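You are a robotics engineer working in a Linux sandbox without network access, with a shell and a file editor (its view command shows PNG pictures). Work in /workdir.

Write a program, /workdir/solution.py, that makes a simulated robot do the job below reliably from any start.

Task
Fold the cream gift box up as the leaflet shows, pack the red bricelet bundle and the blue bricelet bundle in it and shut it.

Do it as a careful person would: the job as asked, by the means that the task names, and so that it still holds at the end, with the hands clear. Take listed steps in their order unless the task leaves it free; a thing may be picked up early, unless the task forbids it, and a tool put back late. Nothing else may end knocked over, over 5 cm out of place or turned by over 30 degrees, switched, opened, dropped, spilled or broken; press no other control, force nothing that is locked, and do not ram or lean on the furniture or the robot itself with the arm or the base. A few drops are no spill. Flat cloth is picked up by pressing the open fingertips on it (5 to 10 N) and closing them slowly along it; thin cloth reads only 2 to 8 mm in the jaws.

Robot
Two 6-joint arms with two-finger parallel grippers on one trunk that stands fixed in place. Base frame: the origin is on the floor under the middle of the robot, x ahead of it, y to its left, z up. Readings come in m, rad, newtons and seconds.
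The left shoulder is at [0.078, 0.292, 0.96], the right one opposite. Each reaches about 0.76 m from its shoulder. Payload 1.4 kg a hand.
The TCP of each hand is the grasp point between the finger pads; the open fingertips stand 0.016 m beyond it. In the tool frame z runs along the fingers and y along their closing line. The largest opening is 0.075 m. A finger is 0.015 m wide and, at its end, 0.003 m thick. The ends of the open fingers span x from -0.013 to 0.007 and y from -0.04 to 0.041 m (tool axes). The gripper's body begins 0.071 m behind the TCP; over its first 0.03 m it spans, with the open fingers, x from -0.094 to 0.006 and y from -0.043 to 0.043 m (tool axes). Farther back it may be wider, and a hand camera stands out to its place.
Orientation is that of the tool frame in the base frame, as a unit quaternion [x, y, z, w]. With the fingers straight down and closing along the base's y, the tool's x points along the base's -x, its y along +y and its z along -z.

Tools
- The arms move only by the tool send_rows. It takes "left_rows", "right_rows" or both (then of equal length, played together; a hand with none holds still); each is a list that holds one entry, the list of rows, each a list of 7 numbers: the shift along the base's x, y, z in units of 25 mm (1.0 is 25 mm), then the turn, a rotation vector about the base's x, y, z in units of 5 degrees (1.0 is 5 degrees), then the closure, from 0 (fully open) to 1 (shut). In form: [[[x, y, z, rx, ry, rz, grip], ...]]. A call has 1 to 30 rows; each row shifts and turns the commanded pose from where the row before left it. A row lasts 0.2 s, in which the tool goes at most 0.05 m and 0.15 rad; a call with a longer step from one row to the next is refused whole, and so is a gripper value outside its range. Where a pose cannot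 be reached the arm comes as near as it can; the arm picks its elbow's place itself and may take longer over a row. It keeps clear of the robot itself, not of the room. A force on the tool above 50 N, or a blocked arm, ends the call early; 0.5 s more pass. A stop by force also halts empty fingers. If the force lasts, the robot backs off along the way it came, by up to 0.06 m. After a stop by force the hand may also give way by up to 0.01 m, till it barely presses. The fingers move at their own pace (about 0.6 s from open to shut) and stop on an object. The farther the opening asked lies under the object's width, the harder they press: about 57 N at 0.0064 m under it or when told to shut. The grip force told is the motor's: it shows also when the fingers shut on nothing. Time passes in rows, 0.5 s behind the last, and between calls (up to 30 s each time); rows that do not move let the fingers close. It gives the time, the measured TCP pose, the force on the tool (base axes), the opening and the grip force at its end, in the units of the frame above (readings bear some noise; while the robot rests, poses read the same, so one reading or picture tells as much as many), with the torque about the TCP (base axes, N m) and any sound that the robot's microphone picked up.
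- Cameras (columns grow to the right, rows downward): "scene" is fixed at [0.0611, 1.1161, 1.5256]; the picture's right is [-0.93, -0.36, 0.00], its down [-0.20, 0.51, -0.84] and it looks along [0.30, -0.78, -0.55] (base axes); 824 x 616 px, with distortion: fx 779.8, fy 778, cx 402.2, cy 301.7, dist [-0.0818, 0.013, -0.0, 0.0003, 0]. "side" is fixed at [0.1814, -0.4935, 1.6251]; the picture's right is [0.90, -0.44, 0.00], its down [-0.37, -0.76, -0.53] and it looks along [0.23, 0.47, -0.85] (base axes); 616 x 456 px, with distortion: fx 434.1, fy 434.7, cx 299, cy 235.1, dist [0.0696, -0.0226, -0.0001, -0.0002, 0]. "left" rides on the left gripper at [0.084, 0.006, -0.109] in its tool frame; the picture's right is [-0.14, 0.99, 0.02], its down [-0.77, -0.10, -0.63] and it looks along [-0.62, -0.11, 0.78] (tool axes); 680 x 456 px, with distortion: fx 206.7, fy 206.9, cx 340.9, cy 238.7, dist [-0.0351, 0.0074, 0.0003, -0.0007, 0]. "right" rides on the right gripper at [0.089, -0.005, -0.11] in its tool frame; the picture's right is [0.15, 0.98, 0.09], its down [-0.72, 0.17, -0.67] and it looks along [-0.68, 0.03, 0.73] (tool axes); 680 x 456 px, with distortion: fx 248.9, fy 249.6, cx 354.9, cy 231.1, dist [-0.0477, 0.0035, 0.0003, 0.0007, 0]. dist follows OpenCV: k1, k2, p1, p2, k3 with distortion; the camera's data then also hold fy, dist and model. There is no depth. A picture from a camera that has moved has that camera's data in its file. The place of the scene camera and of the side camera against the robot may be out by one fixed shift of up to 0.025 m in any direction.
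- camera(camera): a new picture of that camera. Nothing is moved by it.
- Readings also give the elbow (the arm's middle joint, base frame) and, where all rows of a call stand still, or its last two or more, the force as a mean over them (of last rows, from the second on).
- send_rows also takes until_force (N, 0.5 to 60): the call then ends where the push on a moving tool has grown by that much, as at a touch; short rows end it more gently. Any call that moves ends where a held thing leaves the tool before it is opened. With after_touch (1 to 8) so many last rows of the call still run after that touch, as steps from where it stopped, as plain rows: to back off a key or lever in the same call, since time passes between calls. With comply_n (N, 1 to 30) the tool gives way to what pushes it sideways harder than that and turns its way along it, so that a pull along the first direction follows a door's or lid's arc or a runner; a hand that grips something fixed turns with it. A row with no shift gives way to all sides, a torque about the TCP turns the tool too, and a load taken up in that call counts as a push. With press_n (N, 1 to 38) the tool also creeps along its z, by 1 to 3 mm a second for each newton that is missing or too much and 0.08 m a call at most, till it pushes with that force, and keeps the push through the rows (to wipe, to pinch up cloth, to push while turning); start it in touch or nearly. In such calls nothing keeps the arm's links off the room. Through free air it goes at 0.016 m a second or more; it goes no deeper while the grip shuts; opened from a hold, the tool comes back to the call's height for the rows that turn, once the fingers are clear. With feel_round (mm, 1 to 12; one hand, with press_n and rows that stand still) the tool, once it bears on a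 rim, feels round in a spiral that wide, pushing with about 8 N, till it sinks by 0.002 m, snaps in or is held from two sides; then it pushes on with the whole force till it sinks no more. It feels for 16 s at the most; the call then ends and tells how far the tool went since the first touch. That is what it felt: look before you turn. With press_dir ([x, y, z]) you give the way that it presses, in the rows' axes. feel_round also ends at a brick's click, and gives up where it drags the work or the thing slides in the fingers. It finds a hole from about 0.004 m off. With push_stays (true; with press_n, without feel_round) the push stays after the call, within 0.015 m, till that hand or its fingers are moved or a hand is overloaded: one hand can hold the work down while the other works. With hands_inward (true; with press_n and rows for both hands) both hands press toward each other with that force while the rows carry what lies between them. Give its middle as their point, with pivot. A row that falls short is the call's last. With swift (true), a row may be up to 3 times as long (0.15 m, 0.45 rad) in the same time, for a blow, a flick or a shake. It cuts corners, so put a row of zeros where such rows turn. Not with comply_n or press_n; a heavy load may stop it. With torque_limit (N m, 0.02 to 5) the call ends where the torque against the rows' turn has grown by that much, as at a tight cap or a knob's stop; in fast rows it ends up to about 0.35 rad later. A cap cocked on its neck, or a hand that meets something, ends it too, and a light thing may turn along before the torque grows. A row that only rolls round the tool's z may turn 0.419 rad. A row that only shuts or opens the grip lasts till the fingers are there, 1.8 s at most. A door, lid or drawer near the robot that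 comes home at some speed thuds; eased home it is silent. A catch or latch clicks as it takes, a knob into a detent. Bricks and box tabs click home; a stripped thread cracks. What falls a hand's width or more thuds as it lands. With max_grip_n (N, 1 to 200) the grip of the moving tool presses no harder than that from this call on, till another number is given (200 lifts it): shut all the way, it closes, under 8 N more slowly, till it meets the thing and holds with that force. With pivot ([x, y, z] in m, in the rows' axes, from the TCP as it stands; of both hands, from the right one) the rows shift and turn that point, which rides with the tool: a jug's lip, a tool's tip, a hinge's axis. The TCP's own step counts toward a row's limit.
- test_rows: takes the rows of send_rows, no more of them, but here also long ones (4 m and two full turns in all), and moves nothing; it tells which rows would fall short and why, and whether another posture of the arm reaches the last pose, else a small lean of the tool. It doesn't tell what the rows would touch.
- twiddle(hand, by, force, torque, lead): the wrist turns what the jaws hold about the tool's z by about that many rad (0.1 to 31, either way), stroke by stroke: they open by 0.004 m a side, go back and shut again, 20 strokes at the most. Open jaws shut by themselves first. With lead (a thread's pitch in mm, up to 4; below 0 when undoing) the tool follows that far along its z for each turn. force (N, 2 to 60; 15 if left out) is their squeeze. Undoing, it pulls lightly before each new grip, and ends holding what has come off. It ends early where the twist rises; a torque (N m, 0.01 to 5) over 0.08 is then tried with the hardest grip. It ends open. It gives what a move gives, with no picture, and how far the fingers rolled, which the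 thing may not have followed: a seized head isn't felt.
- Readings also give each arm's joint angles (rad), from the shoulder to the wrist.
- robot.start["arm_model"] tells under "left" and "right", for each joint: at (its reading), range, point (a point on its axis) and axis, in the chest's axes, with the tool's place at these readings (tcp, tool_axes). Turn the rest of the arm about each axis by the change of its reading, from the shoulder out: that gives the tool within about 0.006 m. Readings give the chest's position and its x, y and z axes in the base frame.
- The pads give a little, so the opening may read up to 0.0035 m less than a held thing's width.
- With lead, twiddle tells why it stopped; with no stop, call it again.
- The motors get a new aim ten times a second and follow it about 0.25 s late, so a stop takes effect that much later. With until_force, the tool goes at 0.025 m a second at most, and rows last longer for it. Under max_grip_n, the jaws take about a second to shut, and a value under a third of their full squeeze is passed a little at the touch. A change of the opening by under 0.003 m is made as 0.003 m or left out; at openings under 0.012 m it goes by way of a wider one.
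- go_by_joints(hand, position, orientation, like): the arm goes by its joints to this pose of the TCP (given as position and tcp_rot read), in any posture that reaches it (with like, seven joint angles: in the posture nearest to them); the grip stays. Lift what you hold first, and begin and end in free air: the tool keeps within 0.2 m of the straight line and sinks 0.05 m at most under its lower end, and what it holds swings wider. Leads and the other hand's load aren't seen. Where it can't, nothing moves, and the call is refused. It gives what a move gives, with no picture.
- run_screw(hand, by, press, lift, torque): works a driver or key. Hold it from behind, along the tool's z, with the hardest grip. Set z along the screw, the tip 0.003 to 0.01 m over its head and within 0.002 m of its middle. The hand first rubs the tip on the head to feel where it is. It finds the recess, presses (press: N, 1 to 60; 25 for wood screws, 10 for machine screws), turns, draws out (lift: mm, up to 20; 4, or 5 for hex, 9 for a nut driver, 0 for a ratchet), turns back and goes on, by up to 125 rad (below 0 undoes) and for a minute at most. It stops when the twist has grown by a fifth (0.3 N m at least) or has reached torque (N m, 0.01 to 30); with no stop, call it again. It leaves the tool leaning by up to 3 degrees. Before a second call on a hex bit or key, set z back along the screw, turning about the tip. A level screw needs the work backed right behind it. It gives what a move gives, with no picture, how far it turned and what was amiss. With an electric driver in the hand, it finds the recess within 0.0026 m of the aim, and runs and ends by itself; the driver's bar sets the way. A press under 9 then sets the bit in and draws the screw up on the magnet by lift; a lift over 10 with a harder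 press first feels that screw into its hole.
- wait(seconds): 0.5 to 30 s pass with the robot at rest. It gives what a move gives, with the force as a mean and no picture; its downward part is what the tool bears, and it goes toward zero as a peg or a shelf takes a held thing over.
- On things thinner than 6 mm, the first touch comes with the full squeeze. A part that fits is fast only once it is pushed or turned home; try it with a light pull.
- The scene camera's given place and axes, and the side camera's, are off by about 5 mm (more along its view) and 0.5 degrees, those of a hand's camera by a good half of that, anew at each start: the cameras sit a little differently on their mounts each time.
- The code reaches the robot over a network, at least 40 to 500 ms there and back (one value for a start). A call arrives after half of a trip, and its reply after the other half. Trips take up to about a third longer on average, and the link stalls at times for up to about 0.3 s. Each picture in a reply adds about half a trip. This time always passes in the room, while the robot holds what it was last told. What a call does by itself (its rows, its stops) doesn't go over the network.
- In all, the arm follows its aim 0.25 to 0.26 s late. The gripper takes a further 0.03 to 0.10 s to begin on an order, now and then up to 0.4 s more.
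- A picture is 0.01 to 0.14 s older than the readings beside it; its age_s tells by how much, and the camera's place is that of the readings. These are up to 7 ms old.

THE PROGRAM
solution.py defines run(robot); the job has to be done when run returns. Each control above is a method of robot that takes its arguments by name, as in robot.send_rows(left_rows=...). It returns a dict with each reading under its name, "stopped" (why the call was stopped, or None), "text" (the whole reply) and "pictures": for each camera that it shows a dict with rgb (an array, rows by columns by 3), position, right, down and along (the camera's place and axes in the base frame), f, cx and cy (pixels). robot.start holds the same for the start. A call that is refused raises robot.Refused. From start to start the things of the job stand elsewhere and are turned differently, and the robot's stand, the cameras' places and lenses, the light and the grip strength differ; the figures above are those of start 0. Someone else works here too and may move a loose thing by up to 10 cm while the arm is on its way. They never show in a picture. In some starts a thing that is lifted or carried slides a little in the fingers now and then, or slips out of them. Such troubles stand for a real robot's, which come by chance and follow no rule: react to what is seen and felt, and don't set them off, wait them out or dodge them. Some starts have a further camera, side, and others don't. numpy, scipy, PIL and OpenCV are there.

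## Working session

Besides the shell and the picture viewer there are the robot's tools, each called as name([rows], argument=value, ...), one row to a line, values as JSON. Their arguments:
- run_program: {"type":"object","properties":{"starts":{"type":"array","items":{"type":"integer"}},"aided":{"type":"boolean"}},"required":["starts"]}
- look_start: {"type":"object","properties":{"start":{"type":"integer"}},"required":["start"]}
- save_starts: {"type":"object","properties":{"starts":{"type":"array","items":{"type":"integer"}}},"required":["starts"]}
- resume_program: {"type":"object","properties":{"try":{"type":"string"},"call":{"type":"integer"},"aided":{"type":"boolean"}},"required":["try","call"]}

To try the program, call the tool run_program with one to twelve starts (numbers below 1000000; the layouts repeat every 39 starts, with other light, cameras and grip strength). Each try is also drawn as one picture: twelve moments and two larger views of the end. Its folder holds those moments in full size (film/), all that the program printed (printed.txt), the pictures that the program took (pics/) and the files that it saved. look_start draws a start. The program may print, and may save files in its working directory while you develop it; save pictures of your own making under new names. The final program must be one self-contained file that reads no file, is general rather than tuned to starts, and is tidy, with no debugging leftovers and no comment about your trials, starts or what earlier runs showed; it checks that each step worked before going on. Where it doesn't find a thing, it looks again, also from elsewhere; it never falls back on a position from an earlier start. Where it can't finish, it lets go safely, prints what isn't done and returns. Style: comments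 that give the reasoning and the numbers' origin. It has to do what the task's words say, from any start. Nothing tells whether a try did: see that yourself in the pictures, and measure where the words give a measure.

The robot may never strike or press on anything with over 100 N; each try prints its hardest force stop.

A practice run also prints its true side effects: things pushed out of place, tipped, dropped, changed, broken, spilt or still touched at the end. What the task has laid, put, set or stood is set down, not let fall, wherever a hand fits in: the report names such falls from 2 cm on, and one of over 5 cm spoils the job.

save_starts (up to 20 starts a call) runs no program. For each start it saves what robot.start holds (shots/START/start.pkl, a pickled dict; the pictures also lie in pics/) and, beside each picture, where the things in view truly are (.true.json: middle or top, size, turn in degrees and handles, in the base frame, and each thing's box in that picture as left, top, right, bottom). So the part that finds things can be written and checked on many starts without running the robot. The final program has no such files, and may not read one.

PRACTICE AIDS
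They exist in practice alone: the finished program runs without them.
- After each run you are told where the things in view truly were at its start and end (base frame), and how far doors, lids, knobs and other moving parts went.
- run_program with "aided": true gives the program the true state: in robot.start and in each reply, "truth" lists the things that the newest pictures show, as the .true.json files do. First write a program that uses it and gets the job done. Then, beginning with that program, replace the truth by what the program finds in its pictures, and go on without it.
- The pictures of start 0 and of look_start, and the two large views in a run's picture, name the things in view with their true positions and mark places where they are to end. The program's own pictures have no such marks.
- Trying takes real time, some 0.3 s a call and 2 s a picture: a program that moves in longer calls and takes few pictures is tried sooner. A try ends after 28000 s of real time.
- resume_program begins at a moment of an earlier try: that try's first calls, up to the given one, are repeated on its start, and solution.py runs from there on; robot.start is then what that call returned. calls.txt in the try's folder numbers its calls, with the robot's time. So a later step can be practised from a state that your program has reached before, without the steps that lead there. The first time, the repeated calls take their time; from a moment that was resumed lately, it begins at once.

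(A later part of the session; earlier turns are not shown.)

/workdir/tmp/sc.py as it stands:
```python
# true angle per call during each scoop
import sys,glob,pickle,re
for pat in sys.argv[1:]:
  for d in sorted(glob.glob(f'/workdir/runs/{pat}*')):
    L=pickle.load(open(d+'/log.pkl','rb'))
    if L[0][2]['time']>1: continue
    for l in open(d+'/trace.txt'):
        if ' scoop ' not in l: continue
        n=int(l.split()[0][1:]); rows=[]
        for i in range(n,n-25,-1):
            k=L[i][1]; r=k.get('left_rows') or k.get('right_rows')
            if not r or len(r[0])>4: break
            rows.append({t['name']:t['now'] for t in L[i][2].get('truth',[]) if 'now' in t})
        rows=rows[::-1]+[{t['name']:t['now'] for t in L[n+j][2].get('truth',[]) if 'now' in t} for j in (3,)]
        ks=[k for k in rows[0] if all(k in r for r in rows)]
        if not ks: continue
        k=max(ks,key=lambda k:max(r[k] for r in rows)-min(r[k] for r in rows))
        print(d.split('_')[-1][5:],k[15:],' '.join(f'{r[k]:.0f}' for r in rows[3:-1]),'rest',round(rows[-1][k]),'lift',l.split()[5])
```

run_program(starts=[3,7,24,37], aided=true)

```text
start 3: the program ran to its end; ended at 1918 s after 1007 calls; force stops 3, the hardest at 50 N; side effects: none; picture: runs/092_start3/film.png
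truly, at the start (base frame, m): cream gift box middle [0.289, -0.045, 0.745], turned -9.0 degrees; bricelet bundle middle [0.48, 0.352, 0.755], turned -79.0 degrees; cream gift box inside top [0.289, -0.044, 0.746], turned -9.0 degrees; bricelet bundle middle [0.455, -0.346, 0.755], turned -110.0 degrees; cream gift box back wall middle [0.307, 0.069, 0.745], turned to -0.0 degrees (shut 90.0, open 0.0); cream gift box lid middle [0.325, 0.178, 0.745], turned to 0.0 degrees (shut 90.0, open 0.0); cream gift box right back ear middle [0.407, 0.052, 0.745], turned to 0.0 degrees (shut 90.0, open 0.0); cream gift box left back ear middle [0.207, 0.085, 0.745], turned to 0.0 degrees (shut 90.0, open 0.0); cream gift box right lid wing middle [0.416, 0.167, 0.745], turned to 0.0 degrees (shut 90.0, open 0.0); cream gift box left lid wing middle [0.236, 0.196, 0.745], turned to 0.0 degrees (shut 90.0, open 0.0); cream gift box right side middle [0.389, -0.062, 0.745], turned to 0.0 degrees (shut 90.0, open 0.0); cream gift box left side middle [0.189, -0.029, 0.745], turned to 0.0 degrees (shut 90.0, open 0.0); cream gift box lid flap middle [0.342, 0.283, 0.745], turned to 0.0 degrees (shut 90.0, open 0.0); cream gift box front wall middle [0.27, -0.16, 0.745], turned to -0.0 degrees (shut 90.0, open 0.0); cream gift box right front ear middle [0.37, -0.176, 0.745], turned to -0.0 degrees (shut 90.0, open 0.0); cream gift box left front ear middle [0.17, -0.144, 0.745], turned to -0.0 degrees (shut 90.0, open 0.0)
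truly, at the end (base frame, m): cream gift box wall top middle [0.393, -0.13, 0.793], turned to 80.8 degrees (shut 90.0, open 0.0); cream gift box front wall middle [0.393, -0.133, 0.769], turned to 89.5 degrees (shut 90.0, open 0.0); cream gift box inner wall middle [0.393, -0.126, 0.77], turned to 98.2 degrees (shut 90.0, open 0.0); cream gift box back wall middle [0.393, 0.052, 0.769], turned to 87.5 degrees (shut 90.0, open 0.0); cream gift box left side middle [0.316, -0.041, 0.769], turned to 90.2 degrees (shut 90.0, open 0.0); cream gift box left lid wing middle [0.324, -0.037, 0.772], turned to 98.7 degrees (shut 90.0, open 0.0); cream gift box lid middle [0.393, -0.034, 0.791], turned to 93.7 degrees (shut 90.0, open 0.0)
truly, parts that move: cream gift box back wall turns from 90 (shut) to 0 (open) degrees: -0 at the start, -1.5 to 90.5 on the way, 87.5 at the end; cream gift box lid turns from 90 (shut) to 0 (open) degrees: 0 at the start, -2.1 to 93.7 on the way, 93.7 at the end; cream gift box right back ear turns from 90 (shut) to 0 (open) degrees: 0 at the start, -76.5 to 160.8 on the way, 89.5 at the end; cream gift box left back ear turns from 90 (shut) to 0 (open) degrees: 0 at the start, -78.9 to 165.5 on the way, 89.4 at the end; cream gift box right lid wing turns from 90 (shut) to 0 (open) degrees: 0 at the start, 0 to 172 on the way, 98.6 at the end; cream gift box left lid wing turns from 90 (shut) to 0 (open) degrees: 0 at the start, 0 to 172 on the way, 98.7 at the end; cream gift box right side turns from 90 (shut) to 0 (open) degrees: 0 at the start, 0 to 160.4 on the way, 90.5 at the end; cream gift box left side turns from 90 (shut) to 0 (open) degrees: 0 at the start, 0 to 161.5 on the way, 90.2 at the end
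3 m and 0.0 rad)']
   !! ['right ow 1 (row 1: the arm would meet the other arm; short by 0.003 m and 0.0 rad)']
   !! ['right ow 2 (row 2: the arm would meet the other arm; short by 0.003 m and 0.0 rad)']
   !! ['right ow 2 (row 2: the arm would meet the other arm; short by 0.003 m and 0.0 rad)']
   !! ['right ow 2 (row 2: the arm would meet the other arm; short by 0.003 m and 0.0 rad)']
   !! ['right ow 2 (row 2: the arm would meet the other arm; short by 0.003 m and 0.0 rad)']
the near side wall up: stopped in row 17 (right hand): the force on the tool passed its limit at 50 N (the readings are from after the stop); the commanded pose is now the measured one
   !! ['right ow 5 (row 5: joint 4 at its end (1 is at the shoulder); short by 0.005 m and 0.0 rad)']
   !! ['right ow 6 (row 6: joint 4 at its end (1 is at the shoulder); short by 0.01 m and 0.0 rad)']
   !! ['left hw 1 (row 1: the arm would meet the other arm; short by 0.023 m and 0.0 rad)', 'right ow 1 (row 1: joint 4 at its end (1 is at the shoulder); short by 0.02 m and 0.017 rad)']
   !! ['right ow 2 (row 2: the arm would meet the other arm; short by 0.003 m and 0.0 rad)']
   !! ['right ow 2 (row 2: the arm would meet the other arm; short by 0.003 m and 0.0 rad)']
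   !! ['right ow 2 (row 2: the arm would meet the other arm; short by 0.003 m and 0.0 rad)']
   !! ['right ow 1 (row 1: the arm would meet the other arm; short by 0.003 m and 0.0 rad)']
the near side wall up: stopped in row 17 (right hand): the force on the tool passed its limit at 50 N (the readings are from after the stop); the commanded pose is now the measured one
   !! ["right ow 1 (row 1: the arm can't take that pose from this posture; short by 0.008 m and 0.017 rad)"]
   !! ['left hw 1 (row 1: the arm would meet the other arm; short by 0.006 m and 0.0 rad)', 'right ow 1 (row 1: joint 4 at its end (1 is at the shoulder); short by 0.019 m and 0.017 rad)']
   !! ['left hw 1 (row 1: the arm would meet the other arm; short by 0.014 m and 0.0 rad)']
   !! ['right ow 1 (row 1: the arm would meet the other arm; short by 0.003 m and 0.0 rad)']
   !! ['right ow 1 (row 1: the arm would meet the other arm; short by 0.003 m and 0.0 rad)']
   !! ['right ow 1 (row 1: the arm would meet the other arm; short by 0.003 m and 0.0 rad)']
   !! ['right ow 1 (row 1: the arm would meet the other arm; short by 0.003 m and 0.0 rad)']
the front wall up: not yet as it should be
   HEARD 711 click, click
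the lid's flap in: not yet as it should be
ALL DONE

start 7: the program ran to its end; ended at 1245 s after 592 calls; force stops 0; side effects: none; picture: runs/092_start7/film.png
truly, at the start (base frame, m): cream gift box middle [0.36, 0.032, 0.745], turned 37.0 degrees; bricelet bundle middle [0.241, 0.45, 0.756], turned -22.0 degrees; cream gift box inside top [0.359, 0.034, 0.747], turned 37.0 degrees; bricelet bundle middle [0.361, -0.273, 0.756], turned 41.0 degrees; cream gift box left front ear middle [0.347, -0.125, 0.745], turned to -0.0 degrees (shut 90.0, open 0.0); cream gift box left side middle [0.276, -0.032, 0.745], turned to 0.0 degrees (shut 90.0, open 0.0); cream gift box right back ear middle [0.374, 0.188, 0.745], turned to 0.0 degrees (shut 90.0, open 0.0); cream gift box front wall middle [0.431, -0.06, 0.745], turned to -0.0 degrees (shut 90.0, open 0.0); cream gift box right lid wing middle [0.297, 0.273, 0.745], turned to 0.0 degrees (shut 90.0, open 0.0); cream gift box wall top middle [0.448, -0.082, 0.745], turned to -0.0 degrees (shut 90.0, open 0.0); cream gift box back wall middle [0.29, 0.124, 0.745], turned to -0.0 degrees (shut 90.0, open 0.0); cream gift box inner wall middle [0.465, -0.104, 0.745], turned to 0.0 degrees (shut 90.0, open 0.0); cream gift box lid middle [0.223, 0.212, 0.745], turned to -0.0 degrees (shut 90.0, open 0.0); cream gift box left back ear middle [0.206, 0.059, 0.745], turned to 0.0 degrees (shut 90.0, open 0.0); cream gift box right side middle [0.445, 0.097, 0.745], turned to -0.0 degrees (shut 90.0, open 0.0); cream gift box right front ear middle [0.515, 0.004, 0.745], turned to -0.0 degrees (shut 90.0, open 0.0)
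truly, at the end (base frame, m): cream gift box middle [0.402, -0.032, 0.745], turned -4.0 degrees; bricelet bundle middle [0.369, -0.019, 0.759], turned -94.0 degrees; cream gift box inside top [0.402, -0.031, 0.747], turned -4.0 degrees; bricelet bundle middle [0.436, -0.028, 0.759], turned 86.0 degrees; cream gift box wall top middle [0.396, -0.12, 0.796], turned to 80.3 degrees (shut 90.0, open 0.0); cream gift box left front ear middle [0.345, -0.116, 0.77], turned to 89.6 degrees (shut 90.0, open 0.0); cream gift box front wall middle [0.396, -0.123, 0.77], turned to 89.5 degrees (shut 90.0, open 0.0); cream gift box inner wall middle [0.396, -0.116, 0.772], turned to 98.8 degrees (shut 90.0, open 0.0); cream gift box lid flap middle [0.397, -0.111, 0.772], turned to 86.4 degrees (shut 90.0, open 0.0); cream gift box right front ear middle [0.448, -0.123, 0.77], turned to 89.6 degrees (shut 90.0, open 0.0); cream gift box left back ear middle [0.356, 0.059, 0.77], turned to 89.5 degrees (shut 90.0, open 0.0); cream gift box back wall middle [0.409, 0.059, 0.77], turned to 87.6 degrees (shut 90.0, open 0.0); cream gift box right back ear middle [0.461, 0.051, 0.77], turned to 89.5 degrees (shut 90.0, open 0.0); cream gift box left side middle [0.322, -0.027, 0.77], turned to 90.1 degrees (shut 90.0, open 0.0)
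truly, parts that move: cream gift box left front ear turns from 90 (shut) to 0 (open) degrees: -0 at the start, -77.5 to 164.6 on the way, 89.6 at the end; cream gift box left side turns from 90 (shut) to 0 (open) degrees: 0 at the start, 0 to 160.6 on the way, 90.1 at the end; cream gift box right back ear turns from 90 (shut) to 0 (open) degrees: 0 at the start, -75.5 to 162.1 on the way, 89.5 at the end; cream gift box front wall turns from 90 (shut) to 0 (open) degrees: -0 at the start, -0 to 90.6 on the way, 89.5 at the end; cream gift box right lid wing turns from 90 (shut) to 0 (open) degrees: 0 at the start, 0 to 172 on the way, 99.2 at the end; cream gift box wall top turns from 90 (shut) to 0 (open) degrees: -0 at the start, -0.1 to 98.6 on the way, 80.3 at the end; cream gift box back wall turns from 90 (shut) to 0 (open) degrees: -0 at the start, -2.1 to 90.5 on the way, 87.6 at the end; cream gift box inner wall turns from 90 (shut) to 0 (open) degrees: 0 at the start, 0 to 110.5 on the way, 98.8 at the end
   HEARD 305 click, click
the red bundle packed: stopped in row 22 (left hand): the held thing left the tool; the commanded pose is now the measured one
ALL DONE

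start 24: the program ran to its end; ended at 1641 s after 835 calls; force stops 0; side effects: none; picture: runs/092_start24/film.png
truly, at the start (base frame, m): cream gift box middle [0.555, 0.071, 0.738], turned 41.0 degrees; bricelet bundle middle [0.562, -0.37, 0.749], turned -112.0 degrees; cream gift box inside top [0.553, 0.073, 0.74], turned 41.0 degrees; bricelet bundle middle [0.497, 0.44, 0.749], turned -125.0 degrees; cream gift box left lid wing middle [0.34, 0.186, 0.738], turned to 0.0 degrees (shut 90.0, open 0.0); cream gift box lid middle [0.408, 0.24, 0.738], turned to 0.0 degrees (shut 90.0, open 0.0); cream gift box lid flap middle [0.339, 0.319, 0.738], turned to 0.0 degrees (shut 90.0, open 0.0); cream gift box left back ear middle [0.407, 0.094, 0.738], turned to 0.0 degrees (shut 90.0, open 0.0); cream gift box back wall middle [0.479, 0.158, 0.738], turned to -0.0 degrees (shut 90.0, open 0.0); cream gift box right lid wing middle [0.471, 0.3, 0.738], turned to 0.0 degrees (shut 90.0, open 0.0); cream gift box right back ear middle [0.553, 0.221, 0.738], turned to 0.0 degrees (shut 90.0, open 0.0); cream gift box left side middle [0.482, 0.008, 0.738], turned to 0.0 degrees (shut 90.0, open 0.0); cream gift box right side middle [0.628, 0.135, 0.738], turned to 0.0 degrees (shut 90.0, open 0.0); cream gift box left front ear middle [0.557, -0.079, 0.738], turned to -0.0 degrees (shut 90.0, open 0.0); cream gift box front wall middle [0.63, -0.015, 0.738], turned to -0.0 degrees (shut 90.0, open 0.0)
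truly, at the end (base frame, m): cream gift box middle [0.399, -0.041, 0.738], turned -2.0 degrees; bricelet bundle middle [0.429, -0.032, 0.752], turned 88.0 degrees; cream gift box inside top [0.399, -0.039, 0.74], turned -2.0 degrees; bricelet bundle middle [0.368, -0.03, 0.752], turned 86.0 degrees; cream gift box left lid wing middle [0.341, 0.186, 0.77], turned to 99.7 degrees (shut 90.0, open 0.0); cream gift box lid middle [0.408, 0.182, 0.752], turned to -1.2 degrees (shut 90.0, open 0.0); cream gift box right lid wing middle [0.475, 0.181, 0.77], turned to 99.4 degrees (shut 90.0, open 0.0); cream gift box wall top middle [0.396, -0.13, 0.784], turned to 79.5 degrees (shut 90.0, open 0.0); cream gift box lid flap middle [0.411, 0.271, 0.779], turned to 75.9 degrees (shut 90.0, open 0.0); cream gift box front wall middle [0.396, -0.133, 0.761], turned to 89.5 degrees (shut 90.0, open 0.0); cream gift box inner wall middle [0.396, -0.126, 0.762], turned to 99.4 degrees (shut 90.0, open 0.0); cream gift box back wall middle [0.404, 0.074, 0.741], turned to 6.9 degrees (shut 90.0, open 0.0); cream gift box left back ear middle [0.354, 0.048, 0.761], turned to 92.3 degrees (shut 90.0, open 0.0); cream gift box right back ear middle [0.451, 0.047, 0.761], turned to 86.2 degrees (shut 90.0, open 0.0); cream gift box left side middle [0.325, -0.038, 0.761], turned to 89.9 degrees (shut 90.0, open 0.0); cream gift box right side middle [0.473, -0.044, 0.761], turned to 89.9 degrees (shut 90.0, open 0.0)
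truly, parts that move: cream gift box left lid wing turns from 90 (shut) to 0 (open) degrees: 0 at the start, 0 to 172 on the way, 99.7 at the end; cream gift box lid turns from 90 (shut) to 0 (open) degrees: 0 at the start, -2.1 to 7.6 on the way, -1.2 at the end; cream gift box lid flap turns from 90 (shut) to 0 (open) degrees: 0 at the start, -47.3 to 99.8 on the way, 75.9 at the end; cream gift box left back ear turns from 90 (shut) to 0 (open) degrees: 0 at the start, -78.1 to 165 on the way, 92.3 at the end; cream gift box back wall turns from 90 (shut) to 0 (open) degrees: -0 at the start, -1.8 to 81.7 on the way, 6.9 at the end; cream gift box right lid wing turns from 90 (shut) to 0 (open) degrees: 0 at the start, 0 to 172 on the way, 99.4 at the end; cream gift box right back ear turns from 90 (shut) to 0 (open) degrees: 0 at the start, -77 to 151.7 on the way, 86.2 at the end; cream gift box left side turns from 90 (shut) to 0 (open) degrees: 0 at the start, 0 to 160.6 on the way, 89.9 at the end
   HEARD 377 click, click
the lid's near wing in: the finger has lost the panel's edge
the lid shut: not yet as it should be
the lid shut: not yet as it should be
the lid shut: not yet as it should be
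the lid shut: not yet as it should be
STOP at 14

start 37: the program ran to its end; ended at 1750 s after 821 calls; force stops 0; side effects: none; picture: runs/092_start37/film.png
truly, at the start (base frame, m): cream gift box middle [0.501, -0.181, 0.735], turned -23.0 degrees; bricelet bundle middle [0.681, 0.257, 0.746], turned -63.0 degrees; cream gift box inside top [0.502, -0.18, 0.736], turned -23.0 degrees; bricelet bundle middle [0.357, -0.474, 0.746], turned 97.0 degrees; cream gift box inner wall middle [0.437, -0.331, 0.735], turned to -0.0 degrees (shut 90.0, open 0.0); cream gift box wall top middle [0.447, -0.307, 0.735], turned to -0.0 degrees (shut 90.0, open 0.0); cream gift box left front ear middle [0.357, -0.243, 0.735], turned to -0.0 degrees (shut 90.0, open 0.0); cream gift box front wall middle [0.458, -0.283, 0.735], turned to -0.0 degrees (shut 90.0, open 0.0); cream gift box left back ear middle [0.445, -0.039, 0.735], turned to 0.0 degrees (shut 90.0, open 0.0); cream gift box right front ear middle [0.555, -0.328, 0.735], turned to -0.0 degrees (shut 90.0, open 0.0); cream gift box left side middle [0.402, -0.139, 0.735], turned to 0.0 degrees (shut 90.0, open 0.0); cream gift box left lid wing middle [0.497, 0.057, 0.735], turned to 0.0 degrees (shut 90.0, open 0.0); cream gift box right side middle [0.6, -0.224, 0.735], turned to 0.0 degrees (shut 90.0, open 0.0); cream gift box back wall middle [0.544, -0.08, 0.735], turned to -0.0 degrees (shut 90.0, open 0.0); cream gift box lid middle [0.585, 0.016, 0.735], turned to 0.0 degrees (shut 90.0, open 0.0); cream gift box right back ear middle [0.643, -0.123, 0.735], turned to 0.0 degrees (shut 90.0, open 0.0)
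truly, at the end (base frame, m): cream gift box wall top middle [0.411, -0.114, 0.782], turned to 79.9 degrees (shut 90.0, open 0.0); cream gift box front wall middle [0.411, -0.118, 0.758], turned to 89.5 degrees (shut 90.0, open 0.0); cream gift box inner wall middle [0.411, -0.111, 0.76], turned to 99.1 degrees (shut 90.0, open 0.0); cream gift box back wall middle [0.418, 0.057, 0.758], turned to 87.5 degrees (shut 90.0, open 0.0)
truly, parts that move: cream gift box inner wall turns from 90 (shut) to 0 (open) degrees: -0 at the start, -0 to 110.7 on the way, 99.1 at the end; cream gift box wall top turns from 90 (shut) to 0 (open) degrees: -0 at the start, -0 to 98.5 on the way, 79.9 at the end; cream gift box left front ear turns from 90 (shut) to 0 (open) degrees: -0 at the start, -77.7 to 164.4 on the way, 89.6 at the end; cream gift box front wall turns from 90 (shut) to 0 (open) degrees: -0 at the start, -0 to 90.8 on the way, 89.5 at the end; cream gift box left back ear turns from 90 (shut) to 0 (open) degrees: 0 at the start, -77.4 to 165.1 on the way, 89.4 at the end; cream gift box right front ear turns from 90 (shut) to 0 (open) degrees: -0 at the start, -77.2 to 158 on the way, 89.6 at the end; cream gift box left side turns from 90 (shut) to 0 (open) degrees: 0 at the start, 0 to 160.5 on the way, 90.2 at the end; cream gift box left lid wing turns from 90 (shut) to 0 (open) degrees: 0 at the start, 0 to 172 on the way, 99.9 at the end
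the near side wall up: the finger has lost the panel's edge
   HEARD 354 click, click
the lid's flap in: not yet as it should be
the lid's near wing in: the finger has lost the panel's edge
the lid's near wing in: the finger has lost the panel's edge
the lid's far wing in: the finger has lost the panel's edge
the lid's far wing in: the finger has lost the panel's edge
ALL DONE
```

```bash
cd /workdir && python3 tmp/sum.py 092 | cut -c1-1100; python3 tmp/sc.py 092 | awk '{n=NF; printf "%s%s %s>%s; ",$1,substr($3,1,1),$(n-4),$(n-2)}'
```

```text
092_start24 148,184,46 148,184 4,-1,1 1,-1,0 [0#69] grip48.5 . . s31 s52 nW92/92 nFE-40/-42 nBE-45/-42 [1#157] grip48.5 . . . s28 s45 fW90/93 nW90 fFE-40/-41 fBE-40/-41 [2#258] . [3#273] . [4#288] . . [5#314] . [6#329] front54/51 rim48/52 [7#354] fixresume slip14 slip22 slip28 click slip33 . [8#389] back3/9 lid6 flap16/18 [9#407] flap54/56 [10#426] . . s129 !!LOST nG0 s27 s55 nG102 [11#528] . . s29 s42 fG106/100 nG106 [12#605] grip48.5 packed-1,3 . [13#627] grip48.5 packed-1,2 . [14#651] back0 lid6 flap60 !!NY back0 lid4 flap70 back0 lid6 flap70 !!NY back0 lid4 flap70 back0 lid6 flap70 !!NY back0 lid6 flap70 back0 lid8 flap70 !!NY !!>> STOP at 14 
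092_start3 152,182,49 154,183 3,2,-1 1,-4,1 [0#69] grip48.6 . . . . !!right(row 1: MEET other arm; short by 0.003 fixresume !!right(row 1: MEET other arm; short by 0.003 fixresume !!right(row 1: MEET other arm; short by 0.003 fixresume !!right(row 1: MEET other arm; short by 0.003 fixresume !!right(row 2: MEET other arm; short by 0.003 fixresume !!right(row 2: MEET other arm; short by 0.003 fixresume !!right(row 1: MEET other arm; short by 0.003 fixresume !!right(row 1: MEET other arm; short by 0.003 fixresume s19 s16 !!stopped in row 17 (right hand): the force on the tool passed its limit at 50 N (the readings are from after the stop); the commanded pose is now the measured one !!right(row 4: the arm can't take that pose from this posture; short by 0.005 !!left (row 4: MEET other arm; short by 0.004 !!left (row 1: MEET other arm; short by 0.038 nW0 nFE0 nBE0 !!right(row 1: MEET other arm; short by 0.003 fixresume !!right(row 1: MEET other arm; short by 0.003 fixresume !!right(row 1: MEET other arm; short by 0.003 fixresume !!right(row 1: MEET other arm; short by 0.003 fixresume !!ri
092_start37 167,173,47 169,173 13,0,-4 2,1,0 [0#69] . s134 !!LOST nW2 nFE0 nBE0 . s33 s54 nW94/93 nFE-45/-42 nBE-45/-42 [1#173] . . s29 s42 fW94/93 nW94 fFE-35/-42 fBE-45/-41 [2#250] . [3#265] . [4#281] . [5#296] . [6#312] front48/51 rim60/52 [7#339] click slip14 . [8#364] back6/9 lid3 flap16/16 [9#382] grip48.5 . . flap0/54 !!NY flap0 . [10#458] s136 !!LOST nG0 s139 !!LOST nG0 s27 s45 nG106/100 [11#576] . . s164 !!LOST fG0 nG102 s165 fixresume !!LOST fG0 nG104 . s32 s49 fG108/100 nG108 [12#718] rake0.247 grip48.5 packed-1,-2 . [13#747] grip48.3 packed0,-5 . [14#769] back90 lid96 flap60 !!>> ALL DONE 
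092_start7 161,181,50 161,181 -1,1,0 3,-2,0 [0#69] grip48.5 . . s27 s46 nW96/93 nFE-40/-42 nBE-45/-42 [1#145] . s34 s45 fW92/92 nW94 fFE-35/-39 fBE-40/-39 [2#208] . [3#222] . [4#236] . [5#250] . [6#264] front48/50 rim57/52 [7#289] slip14 click slip22 . [8#314] back12/8 lid-6 flap20/17 [9#331] flap56/54 [10#349] s33 s45 nG108/100 [11#398] . s28 s48 fG88/100 nG108 [12#464] grip49.9 !!stopped in row 22 (left hand): the held thing left the tool; the commanded pose is now the measured one . grip48.5 . grip48.5 packed-1,4 . [13#526] grip48.7 packed2,-1 . [14#547] back90 lid93 flap90 !!>> ALL DONE 
24s 18>5; 24s 45>23; 24s 25>8; 24s 47>21; 24r lid>0; 24l 18>3; 24l 48>45; 24l 22>7; 24l 39>18; 3s 14>0; 3s 4>0; 3s 12>0; 3s 3>0; 3s 12>0; 3s 5>0; 3s 21>6; 3s 46>16; 3s 23>7; 3s 47>21; 3l 21>5; 3l 40>17; 3l 22>7; 3l 41>18; 37s 4>4; 37s 27>9; 37s 52>39; 37s 25>8; 37s 44>20; 37l 0>0; 37l 0>0; 37l 15>1; 37l 34>14; 37l 0>0; 37l 3>3; 37l 26>11; 37l 48>22; 7s 22>5; 7s 44>20; 7s 30>10; 7s 48>22; 7l 25>7; 7l 45>22; 7l 23>8; 7l 47>23; 
```

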